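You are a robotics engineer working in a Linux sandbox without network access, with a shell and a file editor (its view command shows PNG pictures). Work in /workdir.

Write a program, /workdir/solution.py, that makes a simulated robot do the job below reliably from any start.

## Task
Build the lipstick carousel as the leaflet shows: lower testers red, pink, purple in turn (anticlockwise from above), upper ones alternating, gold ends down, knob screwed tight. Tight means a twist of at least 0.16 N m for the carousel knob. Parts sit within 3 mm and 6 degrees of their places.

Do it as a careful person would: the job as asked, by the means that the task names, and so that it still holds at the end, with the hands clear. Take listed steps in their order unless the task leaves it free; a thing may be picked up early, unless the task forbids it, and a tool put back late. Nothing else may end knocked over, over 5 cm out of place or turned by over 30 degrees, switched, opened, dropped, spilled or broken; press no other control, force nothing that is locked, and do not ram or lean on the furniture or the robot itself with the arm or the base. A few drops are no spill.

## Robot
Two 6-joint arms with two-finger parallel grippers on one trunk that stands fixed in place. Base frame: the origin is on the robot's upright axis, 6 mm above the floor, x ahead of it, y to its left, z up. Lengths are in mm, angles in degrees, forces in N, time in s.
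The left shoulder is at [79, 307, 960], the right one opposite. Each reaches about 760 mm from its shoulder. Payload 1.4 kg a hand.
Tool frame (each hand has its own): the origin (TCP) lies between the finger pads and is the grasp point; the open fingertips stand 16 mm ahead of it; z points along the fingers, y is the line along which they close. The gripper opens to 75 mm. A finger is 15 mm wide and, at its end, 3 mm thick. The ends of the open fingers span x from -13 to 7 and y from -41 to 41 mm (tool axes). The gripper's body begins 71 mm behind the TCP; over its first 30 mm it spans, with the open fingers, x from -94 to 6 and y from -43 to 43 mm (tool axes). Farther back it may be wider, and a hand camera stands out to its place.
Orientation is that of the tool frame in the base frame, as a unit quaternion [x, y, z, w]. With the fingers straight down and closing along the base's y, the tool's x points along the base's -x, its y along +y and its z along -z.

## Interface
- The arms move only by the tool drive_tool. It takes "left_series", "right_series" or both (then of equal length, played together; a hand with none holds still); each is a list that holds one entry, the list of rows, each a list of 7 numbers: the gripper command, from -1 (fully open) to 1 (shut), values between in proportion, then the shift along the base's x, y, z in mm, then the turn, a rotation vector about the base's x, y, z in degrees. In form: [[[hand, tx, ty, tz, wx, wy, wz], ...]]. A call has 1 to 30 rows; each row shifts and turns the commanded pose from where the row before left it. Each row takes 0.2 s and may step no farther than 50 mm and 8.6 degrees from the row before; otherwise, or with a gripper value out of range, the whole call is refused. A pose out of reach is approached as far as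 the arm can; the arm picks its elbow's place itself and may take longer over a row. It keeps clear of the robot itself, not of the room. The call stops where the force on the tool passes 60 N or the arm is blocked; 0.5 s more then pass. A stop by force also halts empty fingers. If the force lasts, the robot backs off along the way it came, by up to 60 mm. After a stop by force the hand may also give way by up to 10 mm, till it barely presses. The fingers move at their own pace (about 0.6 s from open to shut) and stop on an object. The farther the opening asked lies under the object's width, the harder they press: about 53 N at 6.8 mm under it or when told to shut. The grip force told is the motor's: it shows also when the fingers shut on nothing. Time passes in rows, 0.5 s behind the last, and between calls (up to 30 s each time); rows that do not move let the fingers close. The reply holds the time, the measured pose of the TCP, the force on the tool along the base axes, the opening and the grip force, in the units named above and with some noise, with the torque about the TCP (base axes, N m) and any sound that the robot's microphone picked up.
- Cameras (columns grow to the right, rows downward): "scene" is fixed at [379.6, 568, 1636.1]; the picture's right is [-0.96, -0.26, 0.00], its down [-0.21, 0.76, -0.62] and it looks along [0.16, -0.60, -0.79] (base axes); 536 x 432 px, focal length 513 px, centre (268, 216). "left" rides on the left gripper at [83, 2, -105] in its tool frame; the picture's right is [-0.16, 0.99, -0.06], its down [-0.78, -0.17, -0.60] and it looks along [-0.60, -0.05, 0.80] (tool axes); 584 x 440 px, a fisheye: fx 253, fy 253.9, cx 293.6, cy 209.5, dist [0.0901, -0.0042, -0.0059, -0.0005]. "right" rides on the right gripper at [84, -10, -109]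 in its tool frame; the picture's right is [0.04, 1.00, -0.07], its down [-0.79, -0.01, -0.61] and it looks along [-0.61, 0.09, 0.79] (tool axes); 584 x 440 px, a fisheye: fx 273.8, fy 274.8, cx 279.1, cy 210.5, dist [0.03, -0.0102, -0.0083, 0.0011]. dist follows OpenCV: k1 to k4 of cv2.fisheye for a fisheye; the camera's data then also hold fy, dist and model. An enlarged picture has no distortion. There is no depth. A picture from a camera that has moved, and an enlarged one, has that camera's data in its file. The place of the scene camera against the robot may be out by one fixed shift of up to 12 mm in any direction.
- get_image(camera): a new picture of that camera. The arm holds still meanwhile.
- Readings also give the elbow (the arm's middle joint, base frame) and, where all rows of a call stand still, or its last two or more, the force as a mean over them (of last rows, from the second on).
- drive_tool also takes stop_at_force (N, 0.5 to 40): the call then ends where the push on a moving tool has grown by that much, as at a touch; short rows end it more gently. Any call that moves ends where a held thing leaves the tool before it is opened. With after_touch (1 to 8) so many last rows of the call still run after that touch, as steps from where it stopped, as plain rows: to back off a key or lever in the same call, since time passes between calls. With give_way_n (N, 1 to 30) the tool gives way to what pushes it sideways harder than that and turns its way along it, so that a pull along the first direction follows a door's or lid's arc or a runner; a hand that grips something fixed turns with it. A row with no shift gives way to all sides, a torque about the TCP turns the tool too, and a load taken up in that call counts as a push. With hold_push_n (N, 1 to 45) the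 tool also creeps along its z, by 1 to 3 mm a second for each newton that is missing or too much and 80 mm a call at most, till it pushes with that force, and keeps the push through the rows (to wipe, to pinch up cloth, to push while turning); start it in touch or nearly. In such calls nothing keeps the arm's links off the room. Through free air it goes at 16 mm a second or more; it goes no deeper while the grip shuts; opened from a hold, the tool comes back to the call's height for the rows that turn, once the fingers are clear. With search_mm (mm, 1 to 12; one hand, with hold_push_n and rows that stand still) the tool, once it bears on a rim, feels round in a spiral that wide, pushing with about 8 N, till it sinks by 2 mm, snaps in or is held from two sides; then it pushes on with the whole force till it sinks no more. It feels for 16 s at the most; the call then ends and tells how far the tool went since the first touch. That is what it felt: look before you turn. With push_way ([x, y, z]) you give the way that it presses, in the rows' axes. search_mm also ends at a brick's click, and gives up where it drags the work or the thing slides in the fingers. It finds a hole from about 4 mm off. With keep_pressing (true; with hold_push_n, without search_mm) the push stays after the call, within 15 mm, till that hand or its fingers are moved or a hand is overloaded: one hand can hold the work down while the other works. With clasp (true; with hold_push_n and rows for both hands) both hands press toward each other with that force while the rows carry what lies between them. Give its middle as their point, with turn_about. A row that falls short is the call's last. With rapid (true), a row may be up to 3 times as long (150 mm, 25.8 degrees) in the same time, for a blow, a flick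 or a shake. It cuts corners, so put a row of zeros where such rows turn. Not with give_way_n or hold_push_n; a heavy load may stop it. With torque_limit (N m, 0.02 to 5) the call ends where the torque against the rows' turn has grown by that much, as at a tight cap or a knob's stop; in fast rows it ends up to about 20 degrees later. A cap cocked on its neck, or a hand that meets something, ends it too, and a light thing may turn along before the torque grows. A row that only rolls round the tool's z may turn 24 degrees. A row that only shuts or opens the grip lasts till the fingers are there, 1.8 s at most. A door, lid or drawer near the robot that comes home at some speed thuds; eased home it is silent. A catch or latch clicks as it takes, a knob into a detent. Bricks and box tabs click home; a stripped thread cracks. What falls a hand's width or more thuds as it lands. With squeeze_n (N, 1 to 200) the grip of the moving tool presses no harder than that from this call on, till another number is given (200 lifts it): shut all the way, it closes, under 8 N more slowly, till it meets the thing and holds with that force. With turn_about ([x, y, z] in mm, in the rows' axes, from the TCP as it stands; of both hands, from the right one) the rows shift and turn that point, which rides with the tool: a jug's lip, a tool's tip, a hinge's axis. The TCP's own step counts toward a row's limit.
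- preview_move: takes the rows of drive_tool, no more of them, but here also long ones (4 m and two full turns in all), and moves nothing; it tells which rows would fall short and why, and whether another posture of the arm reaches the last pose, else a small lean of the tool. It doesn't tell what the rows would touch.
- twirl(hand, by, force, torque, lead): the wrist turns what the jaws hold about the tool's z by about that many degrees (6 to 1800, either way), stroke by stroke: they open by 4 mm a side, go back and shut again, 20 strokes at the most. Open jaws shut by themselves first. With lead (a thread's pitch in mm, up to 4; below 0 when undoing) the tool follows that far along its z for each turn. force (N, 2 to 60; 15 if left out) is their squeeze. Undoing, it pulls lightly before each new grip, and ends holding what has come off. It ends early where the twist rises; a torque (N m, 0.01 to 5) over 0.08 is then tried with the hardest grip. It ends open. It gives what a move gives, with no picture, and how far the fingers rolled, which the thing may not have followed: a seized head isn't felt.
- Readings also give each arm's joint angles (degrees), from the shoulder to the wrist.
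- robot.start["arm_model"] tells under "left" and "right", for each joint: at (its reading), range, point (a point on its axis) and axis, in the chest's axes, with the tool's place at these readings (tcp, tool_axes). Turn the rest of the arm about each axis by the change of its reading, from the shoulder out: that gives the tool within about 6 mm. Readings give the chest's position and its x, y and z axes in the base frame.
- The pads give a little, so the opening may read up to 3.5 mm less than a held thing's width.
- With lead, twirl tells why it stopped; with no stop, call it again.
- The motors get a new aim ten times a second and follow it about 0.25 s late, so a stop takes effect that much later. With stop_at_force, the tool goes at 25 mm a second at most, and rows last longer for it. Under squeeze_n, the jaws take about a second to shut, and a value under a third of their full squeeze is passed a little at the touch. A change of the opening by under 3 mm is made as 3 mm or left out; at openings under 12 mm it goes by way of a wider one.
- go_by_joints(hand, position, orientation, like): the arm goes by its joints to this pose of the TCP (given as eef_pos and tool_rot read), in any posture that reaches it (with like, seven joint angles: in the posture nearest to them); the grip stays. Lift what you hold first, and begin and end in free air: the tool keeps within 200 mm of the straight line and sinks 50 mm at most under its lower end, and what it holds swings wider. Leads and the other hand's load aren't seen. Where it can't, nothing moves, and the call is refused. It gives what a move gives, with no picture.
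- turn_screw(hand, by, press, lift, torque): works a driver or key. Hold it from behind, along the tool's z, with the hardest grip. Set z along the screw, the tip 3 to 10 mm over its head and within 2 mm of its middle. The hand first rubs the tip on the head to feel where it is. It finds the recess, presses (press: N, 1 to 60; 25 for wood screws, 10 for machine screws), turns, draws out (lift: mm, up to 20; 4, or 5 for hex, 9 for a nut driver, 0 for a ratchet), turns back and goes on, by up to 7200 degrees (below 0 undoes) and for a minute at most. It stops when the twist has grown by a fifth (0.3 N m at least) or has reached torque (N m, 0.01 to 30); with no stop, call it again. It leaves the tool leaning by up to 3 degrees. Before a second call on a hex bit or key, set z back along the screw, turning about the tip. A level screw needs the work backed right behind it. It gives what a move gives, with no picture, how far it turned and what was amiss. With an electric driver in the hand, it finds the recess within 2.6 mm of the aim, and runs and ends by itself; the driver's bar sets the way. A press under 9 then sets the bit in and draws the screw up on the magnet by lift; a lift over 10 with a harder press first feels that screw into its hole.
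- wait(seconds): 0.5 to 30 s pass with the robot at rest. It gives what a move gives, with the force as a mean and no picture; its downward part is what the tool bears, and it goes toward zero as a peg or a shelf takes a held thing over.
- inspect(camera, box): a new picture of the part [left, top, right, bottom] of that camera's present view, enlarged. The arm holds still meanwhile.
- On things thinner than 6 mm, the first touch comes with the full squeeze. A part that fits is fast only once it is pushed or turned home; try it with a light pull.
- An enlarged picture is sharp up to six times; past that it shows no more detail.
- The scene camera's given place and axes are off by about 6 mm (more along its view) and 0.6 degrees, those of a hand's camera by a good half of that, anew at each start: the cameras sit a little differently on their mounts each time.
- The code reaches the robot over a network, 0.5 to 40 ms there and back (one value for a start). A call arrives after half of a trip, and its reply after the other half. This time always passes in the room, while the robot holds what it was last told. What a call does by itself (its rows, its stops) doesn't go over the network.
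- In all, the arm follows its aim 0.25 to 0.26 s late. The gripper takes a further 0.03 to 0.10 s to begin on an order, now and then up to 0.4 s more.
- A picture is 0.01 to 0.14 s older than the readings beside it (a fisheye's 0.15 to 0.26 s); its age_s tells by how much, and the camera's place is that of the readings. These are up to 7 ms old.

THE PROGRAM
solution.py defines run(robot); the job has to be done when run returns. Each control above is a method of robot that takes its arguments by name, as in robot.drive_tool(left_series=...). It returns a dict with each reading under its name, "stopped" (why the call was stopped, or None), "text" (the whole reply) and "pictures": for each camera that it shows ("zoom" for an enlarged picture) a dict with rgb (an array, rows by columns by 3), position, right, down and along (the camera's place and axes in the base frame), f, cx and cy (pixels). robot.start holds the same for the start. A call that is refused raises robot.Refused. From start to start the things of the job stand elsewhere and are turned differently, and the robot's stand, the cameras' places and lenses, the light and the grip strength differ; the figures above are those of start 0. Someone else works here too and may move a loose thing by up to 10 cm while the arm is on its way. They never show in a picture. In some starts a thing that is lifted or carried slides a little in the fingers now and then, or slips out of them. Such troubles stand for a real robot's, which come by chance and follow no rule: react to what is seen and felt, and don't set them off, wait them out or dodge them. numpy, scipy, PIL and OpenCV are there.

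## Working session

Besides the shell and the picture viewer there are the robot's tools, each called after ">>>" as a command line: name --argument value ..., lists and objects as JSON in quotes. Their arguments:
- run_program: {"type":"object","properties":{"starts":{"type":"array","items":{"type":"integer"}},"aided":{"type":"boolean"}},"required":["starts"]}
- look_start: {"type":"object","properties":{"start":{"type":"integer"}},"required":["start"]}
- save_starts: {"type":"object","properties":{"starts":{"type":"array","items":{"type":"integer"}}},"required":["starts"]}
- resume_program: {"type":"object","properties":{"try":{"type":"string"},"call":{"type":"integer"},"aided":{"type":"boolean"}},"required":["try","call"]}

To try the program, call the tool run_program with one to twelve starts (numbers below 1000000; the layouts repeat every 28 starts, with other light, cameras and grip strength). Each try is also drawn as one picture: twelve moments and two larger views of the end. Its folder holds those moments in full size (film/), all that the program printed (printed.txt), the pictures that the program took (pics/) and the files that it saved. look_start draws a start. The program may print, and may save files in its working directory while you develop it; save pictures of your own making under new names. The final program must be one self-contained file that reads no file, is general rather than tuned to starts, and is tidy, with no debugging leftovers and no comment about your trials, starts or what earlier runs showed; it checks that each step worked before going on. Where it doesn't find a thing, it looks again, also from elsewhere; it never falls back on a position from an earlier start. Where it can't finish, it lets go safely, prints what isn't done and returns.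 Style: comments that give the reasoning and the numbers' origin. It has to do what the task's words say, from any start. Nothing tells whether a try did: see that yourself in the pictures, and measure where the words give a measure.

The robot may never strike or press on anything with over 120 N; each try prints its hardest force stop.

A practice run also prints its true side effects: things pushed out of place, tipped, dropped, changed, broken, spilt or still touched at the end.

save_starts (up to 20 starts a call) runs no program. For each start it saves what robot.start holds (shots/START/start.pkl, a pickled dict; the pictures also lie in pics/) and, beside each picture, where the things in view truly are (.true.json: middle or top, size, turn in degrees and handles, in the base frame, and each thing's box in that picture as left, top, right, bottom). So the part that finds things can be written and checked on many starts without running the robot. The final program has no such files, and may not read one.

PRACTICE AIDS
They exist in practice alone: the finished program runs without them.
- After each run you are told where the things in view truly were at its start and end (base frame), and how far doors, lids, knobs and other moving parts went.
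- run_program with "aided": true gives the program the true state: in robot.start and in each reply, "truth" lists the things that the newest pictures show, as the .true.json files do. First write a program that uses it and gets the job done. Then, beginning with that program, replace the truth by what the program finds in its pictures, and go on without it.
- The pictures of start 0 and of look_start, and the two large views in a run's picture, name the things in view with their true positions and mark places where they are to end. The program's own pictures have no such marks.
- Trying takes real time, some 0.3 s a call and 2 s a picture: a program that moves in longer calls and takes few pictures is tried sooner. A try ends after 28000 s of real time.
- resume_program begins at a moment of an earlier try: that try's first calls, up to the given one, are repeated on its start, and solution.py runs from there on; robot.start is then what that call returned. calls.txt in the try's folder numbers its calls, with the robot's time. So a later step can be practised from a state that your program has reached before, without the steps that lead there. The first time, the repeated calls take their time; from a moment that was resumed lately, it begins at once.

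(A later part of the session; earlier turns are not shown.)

```bash
cd /workdir && cat src/00_head* src/10_kin* src/20_shapes*
```

```text
"""Builds the lipstick carousel with two soft arms, guided by the hand cameras.

The leaflet's order: thrust ring, large plate, six testers, spacer tube, thrust
ring, small plate, four testers, sign drum, knob.

The arms' readings are several degrees off, far more than the fits allow.  So
the program first calibrates both arms on the carousel's foot, then finds every
part by matching its outline, and steers each grip and each fit by what the
cameras show: one hand works while the other looks on from the side.

Units are mm, degrees (radians where said), N and s; places are in the base frame.
"""
import copy
import itertools

import cv2
import numpy as np
from scipy import ndimage
from scipy.optimize import linear_sum_assignment
from scipy.sparse.csgraph import shortest_path
from scipy.spatial import ConvexHull, Delaunay
from scipy.spatial.distance import cdist
from scipy.spatial.transform import Rotation

UP = np.array([0.0, 0.0, 1.0])


class Trouble(Exception):
    """A step did not work out; the caller may try it anew."""


class Unfinished(Exception):
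    """No further try would help."""


class BadHold(Trouble):
    """The part has to be set down and gripped anew."""


class Lost(Trouble):
    def __init__(self, part):
        super().__init__(f"the {part} is not seen where it should be")
        self.part = part


# --------------------------------------------------------------------------
# Geometry
# --------------------------------------------------------------------------

def norm(v):
    return np.linalg.norm(v, axis=-1)


def unit(v):
    v = np.asarray(v, float)
    return v / np.maximum(norm(v), 1e-9)[..., None]


def turn(degrees):
    """Matrix of a rotation vector."""
    return cv2.Rodrigues(np.radians(np.asarray(degrees, float)))[0]


def turn_of(matrix):
    """Rotation vector of a matrix."""
    return Rotation.from_matrix(matrix).as_rotvec(degrees=True)


def turn_onto(a, b):
    """The shortest rotation vector that takes direction a to direction b."""
    axis = np.cross(a, b)
    return unit(axis) * np.degrees(np.arctan2(norm(axis), np.dot(a, b)))


def level(heading):
    """The level unit vector of a heading."""
    return np.array([np.cos(np.radians(heading)), np.sin(np.radians(heading)), 0.0])


def bearing(v):
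    return np.degrees(np.arctan2(v[1], v[0]))


def wrap(angle, period=360.0):
    return (angle + period / 2) % period - period / 2


def box(xs, ys, zs):
    return np.array(list(itertools.product(xs, ys, zs)), float)


def attitude(heading, tilt, roll=0.0):
    """Tool axes with the fingers tilted from straight down toward a heading.

    Without roll the jaws close along a level line and the camera hangs under the hand.
    """
    return turn([0, 0, heading]) @ turn([0, -tilt, 0]) @ np.diag([-1.0, 1.0, -1.0]) @ turn([0, 0, roll])


def heading_of(axes):
    return wrap(bearing(axes[:, 1]) - 90.0)


def tilt_of(axes):
    return np.degrees(np.arctan2(-axes[2, 0], -axes[2, 2]))


class Pose:
    """A place p and axes R."""

    def __init__(self, p, R=None):
        self.p = np.array(p, float)
        self.R = np.eye(3) if R is None else np.array(R, float)

    def __matmul__(self, other):
        return Pose(self.p + self.R @ other.p, self.R @ other.R)

    def inverse(self):
        return Pose(-self.R.T @ self.p, self.R.T)

    def out(self, points):
        """Own coordinates to outer ones."""
        return np.asarray(points, float) @ self.R.T + self.p

    def into(self, points):
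        """Outer coordinates to own ones."""
        return (np.asarray(points, float) - self.p) @ self.R

    def shifted(self, by):
        return Pose(self.p + by, self.R)

    def turned(self, by, about):
        Q = turn(by)
        return Pose(about + Q @ (self.p - about), Q @ self.R)

    def plus(self, step):
        """Shifted by step[:3] and turned by step[3:] about its own origin."""
        return Pose(self.p + step[:3], turn(step[3:]) @ self.R)

    def minus(self, other):
        return np.r_[self.p - other.p, turn_of(self.R @ other.R.T)]

    def toward(self, other, share):
        return self.plus(share * other.minus(self))


# --------------------------------------------------------------------------
# An arm's kinematics, and how far its readings are from the truth
# --------------------------------------------------------------------------

JOINTS = [0, 1, 3, 4, 5, 6]      # the third of the seven listed joints is a dummy

# The unknowns of one arm, with their usual values and spreads: six joint offsets
# (the brief's 2 to 6 degrees, mostly in the wrist), sag in degrees per N m of the
# two big joints and of two wrist joints, half the play of the first joint, the
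# camera's shift and turn about the fingertips (the shift is small once the
# fingers were seen; the turn is the brief's), and the rest of the arm's trim.
ERROR_MEAN = np.r_[np.zeros(6), 0.06, 0.025, 0.3, 0.95, 0.11, np.zeros(12)]
ERROR_SPREAD = np.r_[0.2, 0.7, 0.8, 3.0, 2.0, 3.0, 0.025, 0.02, 0.15, 0.3, 0.03,
                     [0.2] * 3, [0.35] * 3, [1.2] * 3, [0.25] * 3]
PLAY, MOUNT, TRIM = 10, slice(11, 17), slice(17, 23)


class Reading:
    """What one arm reads at one moment, and to which side its first joint's play lies."""

    def __init__(self, joints, play, opening):
        self.joints, self.play, self.opening = joints, play, opening


class Kinematics:
    def __init__(self, start, side):
        model, chest = start["arm_model"][side], np.array(start["chest position"])
        self.zero = np.array(model["at"])[JOINTS]
        self.limits = np.array(model["range"], float)[JOINTS]
        self.points = np.array(model["point"])[JOINTS] + chest
        self.axes = unit(np.array(model["axis"])[JOINTS])
        self.tool = Pose(np.array(model["tcp"]) + chest, turn(turn_of(np.array(model["tool_axes"]).T)))
        self.shoulder = np.r_[self.points[0, :2], self.points[1, 2]]
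        upper, fore = self.points[2] - self.points[1], self.points[3] - self.points[2]
        self.straight = self.zero[2] - norm(turn_onto(upper, fore))
        # The readings are trimmed so that, with the fingers down, the TCP's place is right on
        # average (hence the brief's few millimetres at several degrees).  The trim is the rigid
        # step that best undoes the joints' errors there, and nearly linear in them.
        self.middle = np.array([400, self.shoulder[1], 840])
        places = self.middle + box((-120, 0, 70), (-150, 0, 150), (-60, 60))
        postures = [self.solve(Pose(place, attitude(0, 0)), self.zero)[0] for place in places]
        moved = np.vstack([self.jacobian(joints)[1][:3] @ self.slip_slopes(joints) for joints in postures])
        rigid = np.vstack([self.carried(place)[:3] for place in places])
        self.trim = -np.linalg.lstsq(rigid, moved, rcond=None)[0]
        self.errors = ERROR_MEAN.copy()

    def forward(self, joints):
        """The tool's pose, and a point and the axis of each joint."""
        R, t = np.eye(3), np.zeros(3)
        points, axes = np.empty((6, 3)), np.empty((6, 3))
        for i, (point, axis) in enumerate(zip(self.points, self.axes)):
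            points[i], axes[i] = R @ point + t, R @ axis
            R = R @ turn(axis * (joints[i] - self.zero[i]))
            t = points[i] - R @ point
        return Pose(t, R) @ self.tool, points, axes

    def jacobian(self, joints):
        """The tool's pose, and its step per degree of each joint."""
        tool, points, axes = self.forward(joints)
        return tool, np.vstack([np.radians(np.cross(axes, tool.p - points)).T, axes.T])

    def carried(self, place):
        """The step at a place per step of the work space's middle."""
        slopes = np.eye(6)
        slopes[:3, 3:] = np.radians(np.cross(np.eye(3), place - self.middle)).T
        return slopes

    def slip_slopes(self, joints):
        """Each joint's slip per unit of the six offsets and the four sags."""
        tool, points, axes = self.forward(joints)
        # Rough link masses (kg) are enough: the fitted sag takes up their scale.
        masses = np.array([1.0, 1.0, 0.4, 0.4, 0.7])
        centres = np.array([(points[1] + points[2]) / 2, (points[2] + points[3]) / 2,
                            points[4], points[5], tool.out([-40, 0, -95])])
        slopes = np.eye(6, PLAY)
        for j in range(1, 5):
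            lever = masses[j - 1:] @ (centres[j - 1:] - points[j])
            slopes[j, 5 + j] = 9.81e-3 * (axes[j, 1] * lever[0] - axes[j, 0] * lever[1])
        return slopes

    def slips(self, joints, errors):
        """True minus read joint angles, apart from the play."""
        tool, jacobian = self.jacobian(joints)
        trim = np.linalg.solve(jacobian, self.carried(tool.p) @ (self.trim @ errors[:PLAY] + errors[TRIM]))
        # Pictures from a stretched arm show that the trim bends the elbow by +9 or -12 degrees at most.
        return self.slip_slopes(joints) @ errors[:PLAY] + trim / max(1.0, trim[2] / 9, -trim[2] / 12)

    def true_joints(self, reading, errors):
        return reading.joints + self.slips(reading.joints, errors) - np.eye(6)[0] * errors[PLAY] * reading.play

    def truth(self, reading, errors=None):
        """Where the tool really is."""
        return self.forward(self.true_joints(reading, self.errors if errors is None else errors))[0]

    def solve(self, goal, joints, limits=None):
        """Damped Newton steps to the joint angles for a pose; also tells how far it falls short."""
        limits = self.limits if limits is None else limits
        weights = np.r_[1, 1, 1, 5, 5, 5]        # a degree counts like 5 mm
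        for _ in range(30):
            joints = np.clip(joints, *limits.T)
            tool, jacobian = self.jacobian(joints)
            miss, J = goal.minus(tool) * weights, jacobian * weights[:, None]
            for _ in range(2):      # a joint that presses on its limit is left out
                step = np.linalg.solve(J.T @ J + 0.01 * np.eye(6), J.T @ miss)
                J[:, joints == np.where(step < 0, *limits.T)] = 0
            if norm(miss) < 0.03 or np.abs(step).max() < 0.002:
                break
            joints = joints + step * min(1.0, 20.0 / np.abs(step).max())
        return joints, norm(miss)

    def may_reach(self, pose):
        """A quick test: the arm model's links are 610 mm long up to where the last two axes meet."""
        return norm(pose.out([-44, 0, -166]) - self.shoulder) < 610

    def inverse(self, goal, joints):
        """The joint readings at which the tool truly has a pose, and how far it falls short."""
        for _ in range(8):
            slips = self.slips(joints, self.errors)
            limits = self.limits + [2, -2] + slips[:, None]
            # The robot keeps its elbow 8 degrees short of straight; 2 more are spared, as at every limit.
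            limits[2, 0] = self.straight + max(10 + slips[2], 7)
            true, short = self.solve(goal, joints + slips, limits)
            before, joints = joints, true - slips
            if np.abs(joints - before).max() < 0.1:
                break
        return joints, short


# --------------------------------------------------------------------------
# Shapes of the parts and of the hand
# --------------------------------------------------------------------------
# Every part is turned about an upright axis.  A profile lists its corners from
# the underside outward and up: radius, height, whether the corner shows as a
# line inside the outline, and the paint of the face that follows.  The sizes
# were measured on enlarged pictures and hold for a foot of 136 mm; the kit's
# common scale is measured at each start.

FOOT = [(0, 0, 0, None), (68, 0, 0, "maroon"), (68, 7, 0, None), (66.9, 8.6, 0, None), (65.8, 9.5, 0, "maroon"),
        (17, 18, 0, None), (4.9, 18, 0, None), (4.9, 204.2, 0, None), (3.55, 206, 0, None), (3.55, 216.5, 0, None),
        (2.8, 217.6, 0, None), (0, 217.6, 0, None)]
RING = [(5.4, 2, 0, None), (7.5, 0, 1, "steel"), (16.3, 0, 0, None), (16.95, 0.5, 0, "steel"), (16.95, 3.5, 1, "black"),
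        (16.95, 5.5, 1, "steel"), (16.95, 8.5, 0, None), (16.3, 9, 0, "steel"), (7.5, 9, 1, None), (5.4, 7, 1, None),
        (5.4, 2, 0, None)]
SPACER = [(5.4, 2, 0, None), (7.5, 0, 0, "maroon"), (10.9, 0, 0, "maroon"), (10.9, 50, 0, "maroon"),
          (5.4, 50, 1, None), (5.4, 40, 0, None)]
DRUM = [(5.4, 2, 0, None), (7.5, 0, 0, "maroon"), (21.95, 0, 0, "maroon"), (21.95, 46, 0, "maroon"),
        (5.4, 46, 1, None), (5.4, 36, 0, None)]
KNOB = [(4, 8, 0, None), (4, 1.5, 0, None), (5.5, 0, 0, "gold"), (9, 0, 0, "gold"), (9, 3.9, 0, None),
        (14.95, 3.9, 0, "gold"), (14.95, 13.8, 1, None), (14.95, 16.2, 0, None), (14.2, 17.4, 0, "gold"),
        (6.5, 21.6, 0, "gold"), (0, 22, 0, None)]
TESTER = [(0, 0, 0, "gold"), (8.85, 0, 0, None), (9.35, 0.55, 0, "gold"), (9.4, 25.5, 1, "cap"), (9.4, 66, 0, None),
          (9.2, 67.5, 0, None), (6, 69.8, 0, "cap"), (0, 70, 0, None)]
CUP = [(13.3, 4, 0, "cream"), (13.25, 19.4, 0, None), (12.9, 20, 0, None), (11.6, 20, 0, None), (10.1, 18.5, 1, None),
       (10.1, 4, 0, None)]
# One of the rack's cups, with its share of the rack's floor.
SOCKET = [(34, 0, 0, None), (34, 4, 0, None), (13.2, 4, 0, None), (13.2, 19, 0, None), (10, 19, 0, None)]


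def plate_profile(radius):
    return [(5.4, 2, 0, None), (7.5, 0, 1, "cream"), (radius, 0, 1, "gold"), (radius, 3.3, 1, "cream"),
            (14, 4, 0, "cream"), (14, 36, 1, "cream"), (5.4, 36, 1, None), (5.4, 26, 0, None)]


class Shape:
    """Turned pieces, each (x, y, profile), and the cylinders (x, y, radius, low, high) that they fill."""

    def __init__(self, pieces, solids, cups=()):
        self.pieces = [(np.array([x, y, 0.0]), np.array([c[:3] for c in profile], float), [c[3] for c in profile])
                       for x, y, profile in pieces]
        self.solids = np.array(solids, float)
        self.cups = np.array(cups, float)
        self.radius, self.height = self.pieces[0][1][:, :2].max(axis=0)
        self.skin, self.skin_normals, self.skin_paints = self._skin()

    def _skin(self):
        """Points all over the faces, about 5 mm apart (9 on the wide discs)."""
        points, normals, paints = [], [], []
        for centre, corners, faces in self.pieces:
            for (r0, z0, _), (r1, z1, _), paint in zip(corners, corners[1:], faces):
                length = np.hypot(r1 - r0, z1 - z0)
                step = 9.0 if abs(r1 - r0) > 30 else 5.0
                rows = int(np.ceil(length / step))
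                for share in (np.arange(rows) + 0.5) / rows:
                    r, z = r0 + share * (r1 - r0), z0 + share * (z1 - z0)
                    out = circle(max(5, int(2 * np.pi * r / step)))
                    points.append(centre + r * out + z * UP)
                    normals.append((out * (z1 - z0) - UP * (r1 - r0)) / length)
                    paints += [paint or ""] * len(out)
        return np.vstack(points), np.vstack(normals), np.array(paints)

    def outline(self, eye, pixel):
        """Points on the lines seen from eye, about 5 pixels (of that size) apart, their tangents and normals."""
        found = []
        for number, (centre, corners, _) in enumerate(self.pieces):
            e = eye - centre
            run = np.diff(corners[:, :2], axis=0)
            lengths = norm(run)
            normals = np.c_[run[:, 1], -run[:, 0]] / lengths[:, None]
            for k, (r, z, marked) in enumerate(corners[:-1]):
                nr, nz = normals[k]
                # The two lines along which a flank turns away from the eye.
                if abs(nr) > 0.35 and lengths[k] > 2.5:
                    cosine = (r - nz * (e[2] - z) / nr) / max(np.hypot(e[0], e[1]), 1e-6)
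                    count = int(np.clip(lengths[k] / (5 * pixel), 1, 40))
                    along = corners[k, :2] + np.outer((np.arange(count) + 0.5) / count, run[k])
                    for sign in (-1, 1) if nr > 0 and abs(cosine) < 1 else ():
                        out = level(bearing(e) + sign * np.degrees(np.arccos(cosine)))
                        found.append(np.c_[centre + np.outer(along[:, 0], out) + np.outer(along[:, 1], UP),
                                           np.tile(np.r_[nr * UP - nz * out, nr * out + nz * UP, min(number, 1) * 100 + k + 0.5], (count, 1))])
                if k == 0:
                    continue
                # A corner shows where one of its faces is turned away, or as a marked line
                # where both faces are seen at least 2 pixels wide.
                out = circle(int(np.clip(2 * np.pi * r / (5 * pixel), 12, 120 if r > 30 else 60)))
                points = r * out + z * UP
                sight = unit(e - points)
                facing = np.c_[np.sum(sight * out, axis=1), sight[:, 2]] @ normals[k - 1:k + 1].T
                convex = run[k - 1, 0] * run[k, 1] - run[k - 1, 1] * run[k, 0] > 0
                shows = (facing[:, 0] * facing[:, 1] < 0) & convex
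                if marked:
                    shows |= (facing * lengths[k - 1:k + 1]).min(axis=1) > min(2 * pixel, 0.8)
                mean = unit(normals[k - 1] + normals[k])
                found.append(np.c_[centre + points, np.cross(UP, out), mean[0] * out + mean[1] * UP,
                                   np.full(len(out), min(number, 1) * 100 + k)][shows])
        found = np.vstack(found)
        return found[:, :3], found[:, 3:6], found[:, 6:9], found[:, 9]


def circle(count):
    angles = (np.arange(count) + 0.5) * 2 * np.pi / count
    return np.c_[np.cos(angles), np.sin(angles), np.zeros(count)]


def plain_shape(profile):
    radius, height = np.max([c[:2] for c in profile], axis=0)
    return Shape([(0, 0, profile)], [(0, 0, radius, 0, height)])


def plate_shape(radius, count, pitch_radius):
    cups = [pitch_radius * level(360.0 * i / count) + CUP[0][1] * UP for i in range(count)]
    return Shape([(0, 0, plate_profile(radius))] + [(x, y, CUP) for x, y, _ in cups],
                 [(0, 0, radius, 0, 4), (0, 0, 14, 4, 36)] + [(x, y, 13.2, 4, 20) for x, y, _ in cups], cups)


SHAPES = {"foot": Shape([(0, 0, FOOT)], [(0, 0, 68, 0, 9), (0, 0, 30, 9, 16), (0, 0, 5, 9, 204), (0, 0, 3.6, 204, 217)]),
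          "ring": plain_shape(RING), "spacer": plain_shape(SPACER), "drum": plain_shape(DRUM),
          "knob": Shape([(0, 0, KNOB)], [(0, 0, 14.9, 3.9, 16.5), (0, 0, 9, 0, 20)]),
          "tester": Shape([(0, 0, TESTER)], [(0, 0, 9.4, 0, 68), (0, 0, 6, 68, 70)]),
          "socket": Shape([(0, 0, SOCKET)], [(0, 0, 34, 0, 4), (0, 0, 13.2, 4, 19)]),
          "carousel": plain_shape([(0, 0, 0, None), (70, 0, 0, None), (70, 30, 0, None), (55, 198, 0, None), (0, 228, 0, None)]),
          "large plate": plate_shape(69, 6, 52.2), "small plate": plate_shape(59, 4, 42.3)}


class Part:
    """A thing of the kit.  Its pose is that of the middle of its underside."""

    def __init__(self, kind, pose, scale, colour=None):
        self.kind, self.pose, self.scale, self.colour = kind, pose, scale, colour
        self.shape = SHAPES[kind]
        self.sunk = -1.0        # up to this height a cup of the rack hides it
        self.riders = {}        # the testers on a plate, by the numbers of their cups

    def __str__(self):
        return f"{self.colour} {self.kind}" if self.colour else self.kind

    def at(self, pose):
        twin = copy.copy(self)
        twin.pose = pose
        return twin

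    @property
    def axis(self):
        return self.pose.R[:, 2]

    @property
    def radius(self):
        return self.scale * self.shape.radius

    @property
    def height(self):
        return self.scale * self.shape.height

    @property
    def middle(self):
        return self.pose.p + self.axis * self.height / 2

    @property
    def top(self):
        return self.pose.p + self.axis * self.height

    @property
    def badge(self):
        """A point amid the part's own paint: on a disc, in a tester's cap, else in the middle."""
        return self.pose.p + self.axis * (6 if self.shape.radius > 50 else self.height * (0.8 if self.colour else 0.5))

    @property
    def reach(self):
        """The radius of a ball about the middle that holds it all."""
        return np.hypot(self.radius, self.height / 2)

    @property
    def lean(self):
        return norm(turn_onto(UP, self.axis)) if self.axis[2] > -0.9999 else 180.0

    def cloud(self):
        return self.pose.out(self.scale * self.shape.skin)

    def distance(self, points):
        """Of each point from the part's cylinders; below zero inside."""
        local, solids = self.pose.into(points)[:, None], self.scale * self.shape.solids
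        aside = norm(local[..., :2] - solids[:, :2]) - solids[:, 2]
        return np.maximum(aside, np.maximum(solids[:, 3] - local[..., 2], local[..., 2] - solids[:, 4])).min(axis=1)

    def hides(self, points, eye, grow):
        """Which points the part's cylinders, grown by that much, hide from eye."""
        a = self.pose.into(points)
        d = self.pose.into(eye) - a
        d[np.abs(d[:, 2]) < 1e-6, 2] = 1e-6
        hidden = np.zeros(len(a), bool)
        dd = d[:, 0] ** 2 + d[:, 1] ** 2 + 1e-9
        for x, y, r, low, high in self.scale * self.shape.solids:
            ox, oy = a[:, 0] - x, a[:, 1] - y
            nearest = -(ox * d[:, 0] + oy * d[:, 1]) / dd
            half = np.sqrt(np.maximum(nearest ** 2 - (ox ** 2 + oy ** 2 - (r + grow) ** 2) / dd, 0))
            t0, t1 = (low - grow - a[:, 2]) / d[:, 2], (high + grow - a[:, 2]) / d[:, 2]
            enter, leave = np.maximum(nearest - half, np.minimum(t0, t1)), np.minimum(nearest + half, np.maximum(t0, t1))
            # A ray that starts inside a cylinder, as from a rounded corner, has to cross 5 mm of it.
            hidden |= (enter < 1) & (leave > np.where(enter > 0, enter, 5.0 / norm(d)))
        return hidden


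class Block:
    """A convex piece of the hand."""

    def __init__(self, corners):
        hull = ConvexHull(corners)
        self.corners = hull.points[hull.vertices]
        planes = np.unique(np.round(hull.equations, 4), axis=0)
        self.normals, self.offsets = planes[:, :3], planes[:, 3]

    def distance(self, points):
        return (points @ self.normals.T + self.offsets).max(axis=1)

    def hides(self, points, eye, grow):
        here = points @ self.normals.T + self.offsets - grow
        there = eye @ self.normals.T + self.offsets - grow
        with np.errstate(divide="ignore", invalid="ignore"):
            cut = here / (here - there)
        enter = np.where(there < here, cut, 0.0).max(axis=1).clip(0, None)
        return enter < np.where(there > here, cut, 1.0).min(axis=1).clip(None, 1)


FULL_OPENING = 75.0
# A finger's cross sections, measured on side and front views of the hand: tool z,
# its span in tool x, and its thickness outward from the pad.
FINGER = [(16, -5, 6.3, 3), (-9, -26.5, 6.3, 7), (-40, -57, 6.3, 17.5), (-52, -94, 6.3, 20), (-66, -94, 6.3, 20)]


class OpenFingers:
    """The outline of the wide open fingers in their own camera; it tells how that camera sits."""

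    # Each line's ends: tool x, distance outward from the pad, tool z.
    LINES = [((6.3, 15.0, -33), (6.3, 8.3, -13)), ((6.3, 6.5, -6), (6.3, 3.5, 13)),
             ((5.8, 2.3, 15.6), (5.8, 0.8, 15.6)), ((4, 0, 16), (-4, 0, 16)), ((-7, 0, 13.5), (-22, 0, -4))]
    solids, radius, height = np.zeros((0, 5)), 50.0, 0.0

    def __init__(self):
        ends = np.array([[(x, sign * (FULL_OPENING / 2 + out), z) for x, out, z in line]
                         for line in self.LINES for sign in (-1, 1)])
        shares = np.linspace(0, 1, 8)[:, None, None]
        self.points = (ends[:, 0] + shares * (ends[:, 1] - ends[:, 0])).reshape(-1, 3)
        self.tangents = np.tile(unit(ends[:, 1] - ends[:, 0]), (len(shares), 1))
        self.skin = box([6.3], (-40, 40), range(-30, 11, 5))
        self.skin_normals = np.tile([1.0, 0, 0], (len(self.skin), 1))
        self.skin_paints = np.full(len(self.skin), "black")

    def outline(self, eye, pixel):
        return self.points, self.tangents, 0 * self.points, np.arange(len(self.points))


SHAPES["fingers"] = OpenFingers()


class HandShape:
    """The hand in its tool frame, as convex blocks; each finger's blocks ride on its pad."""

    def __init__(self, mount):
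        self.fingers = [(sign, Block(np.vstack([box((back, front), (0, sign * thick), [z])
                                                for z, back, front, thick in pair])))
                        for sign in (-1, 1) for pair in zip(FINGER, FINGER[1:])]
        axis, behind = np.array([-44.6, 0, 0]), mount.out([0, 0, -10.5])
        rod = box([0], (-5, 5), (-5, 5))
        self.camera = Block(mount.out(box((-10, 10), (-10, 10), (-21, 0))))
        self.body = [Block(box((-94, 6.3), (-43, 43), (-58, -82))),
                     Block(box((-90, -70), (-20, 20), (-82, -106))),
                     Block(np.vstack([axis + 31 * circle(8) + z * UP for z in (-82, -190)])),
                     Block(np.vstack([behind + rod, axis + behind[2] * UP + rod])), self.camera]

    def blocks(self, opening):
        """Each block with the shift that it has at this opening."""
        return ([(block, np.array([0, sign * opening / 2, 0])) for sign, block in self.fingers]
                + [(block, np.zeros(3)) for block in self.body])


class HandAt:
    """The hand at a pose, as something that hides things."""

    def __init__(self, shape, pose, opening):
        self.blocks, self.pose = shape.blocks(opening), pose
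        self.middle, self.reach = pose.out([-10, 0, -90]), 125.0

    def hides(self, points, eye, grow):
        points, eye = self.pose.into(points), self.pose.into(eye)
        hidden = np.zeros(len(points), bool)
        for block, shift in self.blocks:
            if block.distance((eye - shift)[None])[0] > 12:      # not the camera's own housing
                hidden |= block.hides(points - shift, eye - shift, grow)
        return hidden
```

```bash
cd /workdir && cat src/30_vision*
```

```text
# --------------------------------------------------------------------------
# Seeing: pictures, outline matching and the adjustment of poses
# --------------------------------------------------------------------------

# Hue, its tolerance, and the ranges of saturation and of brightness (the counter has 1)
# of each paint, as read off pictures balanced on the grey counter.
PAINTS = {"maroon": (338, 18, (0.35, 1.1), (0.1, 1.1)), "cream": (45, 30, (0.07, 0.4), (0.45, 2.5)),
          "gold": (40, 11, (0.5, 1.1), (0.2, 2.5)), "red": (351, 9, (0.65, 1.1), (0.5, 2.5)),
          "pink": (320, 14, (0.3, 0.68), (0.7, 2.5)), "purple": (264, 22, (0.4, 1.1), (0.3, 2.5)),
          "orange": (19, 9, (0.55, 1.1), (0.7, 2.5)), "brown": (8, 18, (0.3, 0.8), (0.12, 0.7)),
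          "steel": (0, 400, (-0.1, 0.16), (0.15, 3.0)), "black": (0, 400, (-0.1, 0.45), (-0.1, 0.55))}
# The caps' usual hue, saturation and logarithm of brightness, and how much these vary with the light.
CAP_SHADES = {"red": (-4, 0.74, -0.3), "pink": (-26, 0.51, -0.1), "purple": (-95, 0.62, -0.4),
              "orange": (18, 0.78, -0.05), "brown": (12, 0.53, -1.05)}
SHADE_SPREAD = (5.0, 0.08, 0.25)
CAP_COLOURS = tuple(CAP_SHADES)

# What is left of a camera's pose error after calibration; the play of the first joint is most of it.
VIEW_SPREAD = np.array([0.8, 0.8, 0.5, 0.08, 0.08, 0.1])
# Scores of a find: only a well matched outline passes the first, and chance matches stay under the last.
SURE, FAIR, LIKELY = 0.8, 0.55, 0.42


class View:
    """An enlarged (pinhole) picture and the pose of its camera.  Its maps are kept short, as a tour has 18 of them."""

    def __init__(self, picture, pose, gains, hands=()):
        self.rgb, self.f = picture["rgb"], picture["f"]
        self.centre = np.array([picture["cx"], picture["cy"]]) - 0.5     # pixel middles count from 0
        self.size = np.array(self.rgb.shape[1::-1])
        self.expected = self.pose = pose
        self.gains, self.hands, self.spread = gains, list(hands), VIEW_SPREAD
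        self.arm = self.reading = None
        smooth = cv2.GaussianBlur(self.rgb.astype(np.float32), (0, 0), 0.8)
        self.dx = cv2.Sobel(smooth, -1, 1, 0, scale=0.125)
        self.dy = cv2.Sobel(smooth, -1, 0, 1, scale=0.125)
        # Slopes count against the root of the brightness: that evens out the grain, and lets
        # dark parts stand out from the dark fingers.
        self.boost = np.float16(0.5 / np.sqrt(cv2.GaussianBlur(smooth, (0, 0), 2.0) + 4))
        dx, dy = self.dx * self.boost, self.dy * self.boost
        xx, yy, xy = (cv2.GaussianBlur(cv2.transform(a * b, np.ones((1, 3))), (0, 0), 1.0)
                      for a, b in ((dx, dx), (dy, dy), (dx, dy)))
        self.grain = float(np.sqrt(np.percentile((xx + yy)[::4, ::4], 30)))
        # The direction of the edge at each pixel, as a doubled angle: clutter averages to zero in it.
        self.field = np.float16(np.dstack([xx - yy, 2 * xy]) / (xx + yy + 0.05 ** 2 + (1.5 * self.grain) ** 2)[..., None])
        self._hsv, self._paints = None, {}

    def project(self, points):
        local = self.pose.into(points)
        return self.centre + self.f * local[..., :2] / np.maximum(local[..., 2:], 1e-3)

    def rays(self, pixels):
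        flat = (np.asarray(pixels, float) - self.centre) / self.f
        return unit(np.concatenate([flat, np.ones_like(flat[..., :1])], axis=-1)) @ self.pose.R.T

    def on_level(self, pixels, z):
        rays = self.rays(pixels)
        return self.pose.p + rays * ((z - self.pose.p[2]) / np.minimum(rays[..., 2:], -1e-3))

    def covers(self, pixels, border=4):
        return np.all((pixels > border) & (pixels < self.size - 1 - border), axis=-1)

    def pick(self, image, pixels):
        index = np.clip(np.rint(pixels), 0, self.size - 1).astype(np.int32)
        return np.float32(image[index[..., 1], index[..., 0]])

    def hsv(self):
        """Hue, saturation and brightness, all relative to the picture's grey things."""
        if self._hsv is None:
            rgb = cv2.GaussianBlur(self.rgb.astype(np.float32), (0, 0), 0.9) * self.gains.astype(np.float32)
            hsv = cv2.cvtColor(rgb + 1, cv2.COLOR_RGB2HSV)
            sample = hsv[::6, ::6].reshape(-1, 3)
            grey = sample[(sample[:, 1] < 0.2) & (sample[:, 2] > 60), 2]
            self._hsv = np.float16(hsv / np.float32([1, 1, np.median(grey) if len(grey) > 100 else 140]))
        return self._hsv

    def paint(self, name):
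        """How well each pixel suits a paint, from 0 to 1."""
        if name not in self._paints:
            if name == "cap":
                suits = np.max([self.paint(colour) for colour in CAP_COLOURS], axis=0)
            else:
                hue, width, (s0, s1), (v0, v1) = PAINTS[name]
                h, s, v = cv2.split(np.float32(self.hsv()))
                suits = (np.clip(2 - np.abs(wrap(h - hue)) / width, 0, 1)
                         * np.clip(1 + np.minimum(s - s0, s1 - s) / 0.06, 0, 1)
                         * np.clip(1 + np.minimum(v - v0, v1 - v) / 0.15, 0, 1))
                if name == "steel":     # it has the counter's grey, but mirrors light and shade
                    near, far = (cv2.GaussianBlur(np.abs(cv2.Laplacian(v, -1)), (0, 0), 2.5), 0.02)
                    suits = cv2.GaussianBlur(suits, (0, 0), 2) * np.clip(near / far - 0.7, 0, 1)
            self._paints[name] = np.float16(suits)
        return self._paints[name]

    def sees(self, points, others, part=None):
        """Which points lie in the picture and are hidden neither by a hand nor by a part."""
        seen = self.covers(self.project(points))
        if part is not None:
            seen &= ~part.hides(points, self.pose.p, -0.3)
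        sights = unit(points - self.pose.p)
        for thing in [*self.hands, *others]:
            way = thing.middle - self.pose.p
            near = seen & (way @ way - (sights @ way) ** 2 < (thing.reach + 1) ** 2)
            if thing is not part and near.any():
                seen[near] = ~thing.hides(points[near], self.pose.p, 0.6)
        return seen


class Sighting:
    """The outline points of a part that a view should show, and where it does show them."""

    def __init__(self, view, part, others=()):
        self.view, self.part = view, part
        self.others = [other for other in others if other is not part]
        self.trace()

    def trace(self):
        view, part = self.view, self.part
        self.pixel = max(view.pose.into(part.middle)[2], 60.0) / view.f
        points, tangents, normals, ids = part.shape.outline(part.pose.into(view.pose.p) / part.scale, self.pixel)
        seen = view.sees(part.pose.out(part.scale * points + 0.3 * normals), self.others, part)
        seen &= (points[:, 2] > part.sunk) | (part.sunk < 0)
        self.points, self.tangents, self.ids = points[seen], tangents[seen], ids[seen]
        self.found, self.strength = np.zeros((len(self.points), 2)), np.zeros(len(self.points))

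    def places(self):
        return self.part.pose.out(self.part.scale * self.points)

    def lines(self):
        """The points in the picture, and the outline's direction there."""
        places = self.places()
        pixels = self.view.project(places)
        return pixels, unit(self.view.project(places + 0.1 * self.tangents @ self.part.pose.R.T) - pixels)

    def match(self, reach):
        """Finds the strongest edge near each point, across the outline, to a fraction of a pixel."""
        if len(self.points) == 0:
            self.across = np.zeros((0, 2))
            return
        reach *= max(1.0, self.tolerance / 0.7)
        pixels, along = self.lines()
        self.across = along[:, ::-1] * [1, -1]
        steps = np.arange(-reach - 0.5, reach + 0.6, 0.5)
        slope = 0.0
        for shift in (-1.5, 0.0, 1.5):
            at = ((pixels + shift * along)[:, None] + steps[:, None] * self.across[:, None]).astype(np.float32)
            slope = slope + sum(cv2.remap(image, at, None, cv2.INTER_LINEAR) * self.across[:, None, k:k + 1]
                                for k, image in enumerate((self.view.dx, self.view.dy))) / 3
        slope = norm(slope * self.view.pick(self.view.boost, pixels)[:, None])
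        before, middle, after = slope[:, :-2], slope[:, 1:-1], slope[:, 2:]
        floor = 0.03 + 1.2 * self.view.grain
        worth = np.where((middle >= before) & (middle > after) & (middle > floor), middle / (middle + 3 * floor), 0)
        best = np.argmax(worth * np.exp(-0.5 * (steps[1:-1] / (0.7 * reach)) ** 2), axis=1)
        row = np.arange(len(best))
        a, b, c = before[row, best], middle[row, best], after[row, best]
        offset = steps[best + 1] + 0.25 * np.clip((a - c) / np.minimum(a - 2 * b + c, -1e-9), -1, 1)
        self.found, self.strength = pixels + offset[:, None] * self.across, worth[row, best]

    def misses(self):
        return np.sum((self.view.project(self.places()) - self.found) * self.across, axis=1)

    @property
    def tolerance(self):
        """In pixels: the picture's own blur, and 0.1 mm for the facets and the error of the profiles."""
        return np.hypot(0.4, 0.1 / self.pixel)

    def share(self):
        """The share of the outline that lies on an edge of the picture."""
        if len(self.points) < 8:
            return 0.0
        return float(np.mean((self.strength > 0) & (np.abs(self.misses()) < 1.8 * self.tolerance)))

    def equations(self, slack):
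        """Weighted misses, and their slopes for the part's pose, the camera's pose and the scale."""
        view, places = self.view, self.places()
        local = view.pose.into(places)
        slope = np.c_[self.across, -np.sum(self.across * local[:, :2], axis=1) / local[:, 2]]
        slope = (slope * view.f / local[:, 2:]) @ view.pose.R.T
        misses = self.misses()
        # Neighbouring points err alike, so a whole outline counts as 40 points at the most.
        weights = np.sqrt(self.strength * min(1.0, 40 / max(len(misses), 1))
                          / (1 + (misses / (slack * self.tolerance)) ** 2) ** 2) / self.tolerance
        slope = slope * weights[:, None]
        arm = places - self.part.pose.p
        return (misses * weights, np.c_[slope, np.radians(np.cross(arm, slope))],
                -np.c_[slope, np.radians(np.cross(places - view.pose.p, slope))],
                np.sum(slope * arm, axis=1) / self.part.scale)

    def painted(self):
        """For each paint, some points of the part that the view should show in it."""
        part, shape = self.part, self.part.shape
        points = part.cloud()
        facing = np.sum((shape.skin_normals @ part.pose.R.T) * unit(self.view.pose.p - points), axis=1) > 0.25
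        facing &= (shape.skin[:, 2] > part.sunk) | (part.sunk < 0)
        groups = {}
        for paint in sorted(set(shape.skin_paints) - {""}):
            chosen = thinned(points[facing & (shape.skin_paints == paint)], 40)
            chosen = thinned(chosen[self.view.sees(chosen, self.others, part)], 16)
            if len(chosen) > 2:
                groups[(part.colour or paint) if paint == "cap" else paint] = chosen
        return groups

    def scorer(self, most=90):
        """A function that rates steps (rows of shift and turn) away from the part's pose, by edges and by paint."""
        view, origin = self.view, self.part.pose.p
        chosen = thinned(np.arange(len(self.points)), most)
        along = self.lines()[1][chosen]
        wanted = np.c_[along[:, 1] ** 2 - along[:, 0] ** 2, -2 * along[:, 0] * along[:, 1]].astype(np.float32)
        groups = self.painted()
        points = np.vstack([self.places()[chosen], *groups.values()]) - origin

        def rate(steps):
            if len(chosen) < 8:
                return np.zeros(len(steps)), np.zeros(len(steps))
            moved = points
            if np.any(steps[:, 3:]):
                moved = points @ Rotation.from_rotvec(-steps[:, 3:], degrees=True).as_matrix()
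            pixels = view.project(moved + (origin + steps[:, :3])[:, None])
            inside = view.covers(pixels, 0)
            first = len(chosen)
            edges = (np.sum(view.pick(view.field, pixels[:, :first]) * wanted, axis=2) * inside[:, :first]).mean(axis=1)
            paints = np.full(len(steps), 0.0 if groups else 0.7)
            for paint, group in groups.items():
                span = slice(first, first + len(group))
                paints += (view.pick(view.paint(paint), pixels[:, span]) * inside[:, span]).mean(axis=1) / len(groups)
                first += len(group)
            return edges, paints
        return rate


def thinned(items, most):
    return items[np.linspace(0, len(items) - 1, most).astype(int)] if len(items) > most else items


class Belief:
    """Where a part is thought to be: a pose, and the steps (columns) of one standard deviation from it."""

    def __init__(self, pose, aside, up, lean=0.0, spin=0.0, pivot=None):
        self.pose = pose
        self.steps = np.diag([aside, aside, up, 0, 0, 0]).astype(float)
        self.steps[3:, 3:] = pose.R * np.maximum([lean, lean, spin], 1e-3)
        if pivot is not None:       # a held part swings about the pads, not about its underside
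            self.steps[:3, 3:] = np.radians(np.cross(self.steps[3:, 3:].T, pose.p - pivot)).T
        # What stands can only have been pushed aside; what is held may also have slid and swung.
        self.free = np.arange(6) < (2 if pivot is None else 5)

    @property
    def inverse(self):
        return np.linalg.inv(self.steps)

    def about(self, pose, times=1.0):
        other = copy.copy(self)
        other.pose, other.steps = pose, self.steps * times ** self.free
        return other

    def widened(self, shifts):
        wide = copy.copy(self)
        wide.steps = np.linalg.cholesky(self.steps @ self.steps.T + np.diag(np.r_[shifts, 0, 0, 0] ** 2))
        return wide


def adjust(sightings, beliefs, slack=1.5, fixed=()):
    """Least squares for the poses of the parts and cameras; gives the parts' joint covariance."""
    views = list({id(s.view): s.view for s in sightings}.values())
    things = [*beliefs, *views]
    spans = {id(thing): slice(6 * i, 6 * i + 6) for i, thing in enumerate(things)}
    for _ in range(2):
        H, g = np.zeros((6 * len(things),) * 2), np.zeros(6 * len(things))
        for thing in things:
            if thing in beliefs:
                root, off = beliefs[thing].inverse, thing.pose.minus(beliefs[thing].pose)
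            else:
                root, off = np.diag((1e3 if thing in fixed else 1) / thing.spread), thing.pose.minus(thing.expected)
            span = spans[id(thing)]
            H[span, span] += root.T @ root
            g[span] += root.T @ root @ off
        for sighting in sightings:
            misses, by_part, by_view, _ = sighting.equations(slack)
            J = np.zeros((len(misses), len(g)))
            J[:, spans[id(sighting.part)]], J[:, spans[id(sighting.view)]] = by_part, by_view
            H += J.T @ J
            g += J.T @ misses
        step = -np.linalg.solve(H, g)
        for thing in things:
            thing.pose = thing.pose.plus(step[spans[id(thing)]])
    return np.linalg.inv(H)[:6 * len(beliefs), :6 * len(beliefs)]


class Find:
    """A part, sought in one or more views within about 2.5 standard deviations of a belief.

    Random poses are rated and the best ones refined; the outline is then drawn onto the edges.
    self.part is a twin of the part at the pose found; edges, paints and fit rate it from 0 to 1.
    """

    def __init__(self, views, part, belief, others=()):
        self.original, self.part = part, part.at(belief.pose)
        others = [other for other in others if other is not part]
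        for view in views:
            view.pose = view.expected
        self.sightings = [s for s in (Sighting(view, self.part, others) for view in views) if len(s.points) >= 10]
        self.edges = self.paints = self.fit = 0.0
        if not self.sightings:
            return
        # The first camera's own doubt is taken as more doubt about the part, so that this view stays put.
        belief = belief.widened(views[0].spread[:3])
        self.part.pose = self.best_pose(belief)
        for reach, slack in ((4, 4.0), (3, 2.5), (2, 1.5)):
            for sighting in self.sightings:
                sighting.trace()
                sighting.match(reach)
            adjust(self.sightings, {self.part: belief}, slack, fixed=views[:1])
        self.edges, self.paints = self.scorer(200)(np.zeros((1, 6)))[:, 0]
        self.fit = self.mean([sighting.share() for sighting in self.sightings])
        for view in views:
            view.pose = view.expected

    def mean(self, ratings):
        return np.average(ratings, axis=0, weights=[len(sighting.points) + 0.01 for sighting in self.sightings])

    def scorer(self, most):
        scorers = [sighting.scorer(most) for sighting in self.sightings]
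        return lambda steps: self.mean([rate(steps) for rate in scorers])

    def best_pose(self, belief):
        rate, dice = self.scorer(40 + 60 // len(self.sightings)), np.random.default_rng(0)
        draws = np.vstack([np.zeros(6), dice.normal(size=(1200, 6)) * dice.uniform(0.3, 1.3, (1200, 1))])
        for width, keep in ((0.35, 24), (0.18, 12), (0.08, 6), (0.03, 3), (0.0, 1)):
            edges, paints = rate(draws @ belief.steps.T)
            best = draws[np.argsort(0.006 * np.sum(draws ** 2, axis=1) - edges - 0.4 * paints)[:keep]]
            draws = np.vstack([best, np.repeat(best, 25, axis=0) + width * dice.normal(size=(25 * keep, 6))])
        return belief.pose.plus(belief.steps @ best[0])

    @property
    def score(self):
        return (max(self.edges, 0) ** 2 * self.fit * (0.1 + 0.9 * self.paints)) ** 0.25


def seek(view, part, belief, others):
    """The best find in one view; unless it is sure, the part is also sought several times as far."""
    best = Find([view], part, belief, others)
    spins = np.arange(0, 360 / len(part.shape.cups), 10) if len(part.shape.cups) else [0]
    for times, spin in itertools.product((2.5, 5.0), sorted(wrap(np.array(spins), 10 * len(spins)), key=abs)):
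        if best.score < (SURE - 0.1 if spin else SURE):
            start = belief.pose.turned(spin * belief.pose.R[:, 2], belief.pose.p)
            rough = Find([view], part, belief.about(start, times), others).part.pose
            find = Find([view], part, belief.about(rough), others)
            if find.score > best.score + 0.02:
                best = find
    return best


def measure(views, beliefs, others):
    """Finds parts in each view, then fits all at once, so that their poses agree as seen from the first camera.

    Gives, for each part, a twin at its pose.
    """
    twins, sightings = {}, []
    for part, belief in beliefs.items():
        finds = [seek(view, part, belief, others) for view in views]
        best = max(finds, key=lambda find: find.score)
        for view, find in zip(views, finds):
            if find.score < min(SURE, best.score):      # the better view gives a hint to the other
                find = max(find, Find([view], part, belief.about(best.part.pose), others), key=lambda find: find.score)
            note('   find', part, find.edges, find.fit, find.paints, find.score)  #D
            if find.score > LIKELY:
                find.sightings[0].part = best.part
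                sightings += find.sightings
        if best.score < FAIR:
            show('lost %s' % part, views, [s for f in finds for s in f.sightings])  #D
            raise Lost(part)
        twins[part] = best.part
    for slack in (200, 20, 4, 2.5, 1.5):
        for sighting in sightings if slack < 3 else ():
            sighting.trace()
            sighting.match(slack + 0.5)
        adjust(sightings, {twin: beliefs[part] for part, twin in twins.items()}, slack, fixed=views[:1])
    show(' '.join(map(str, beliefs)), views, sightings)  #D
    note('   meas', [(str(p), t.pose.minus(beliefs[p].pose)) for p, t in twins.items()], [s.share() for s in sightings], views[-1].pose.minus(views[-1].expected))  #D
    measure.shares = [s.share() for s in sightings]  #D
    return twins
```

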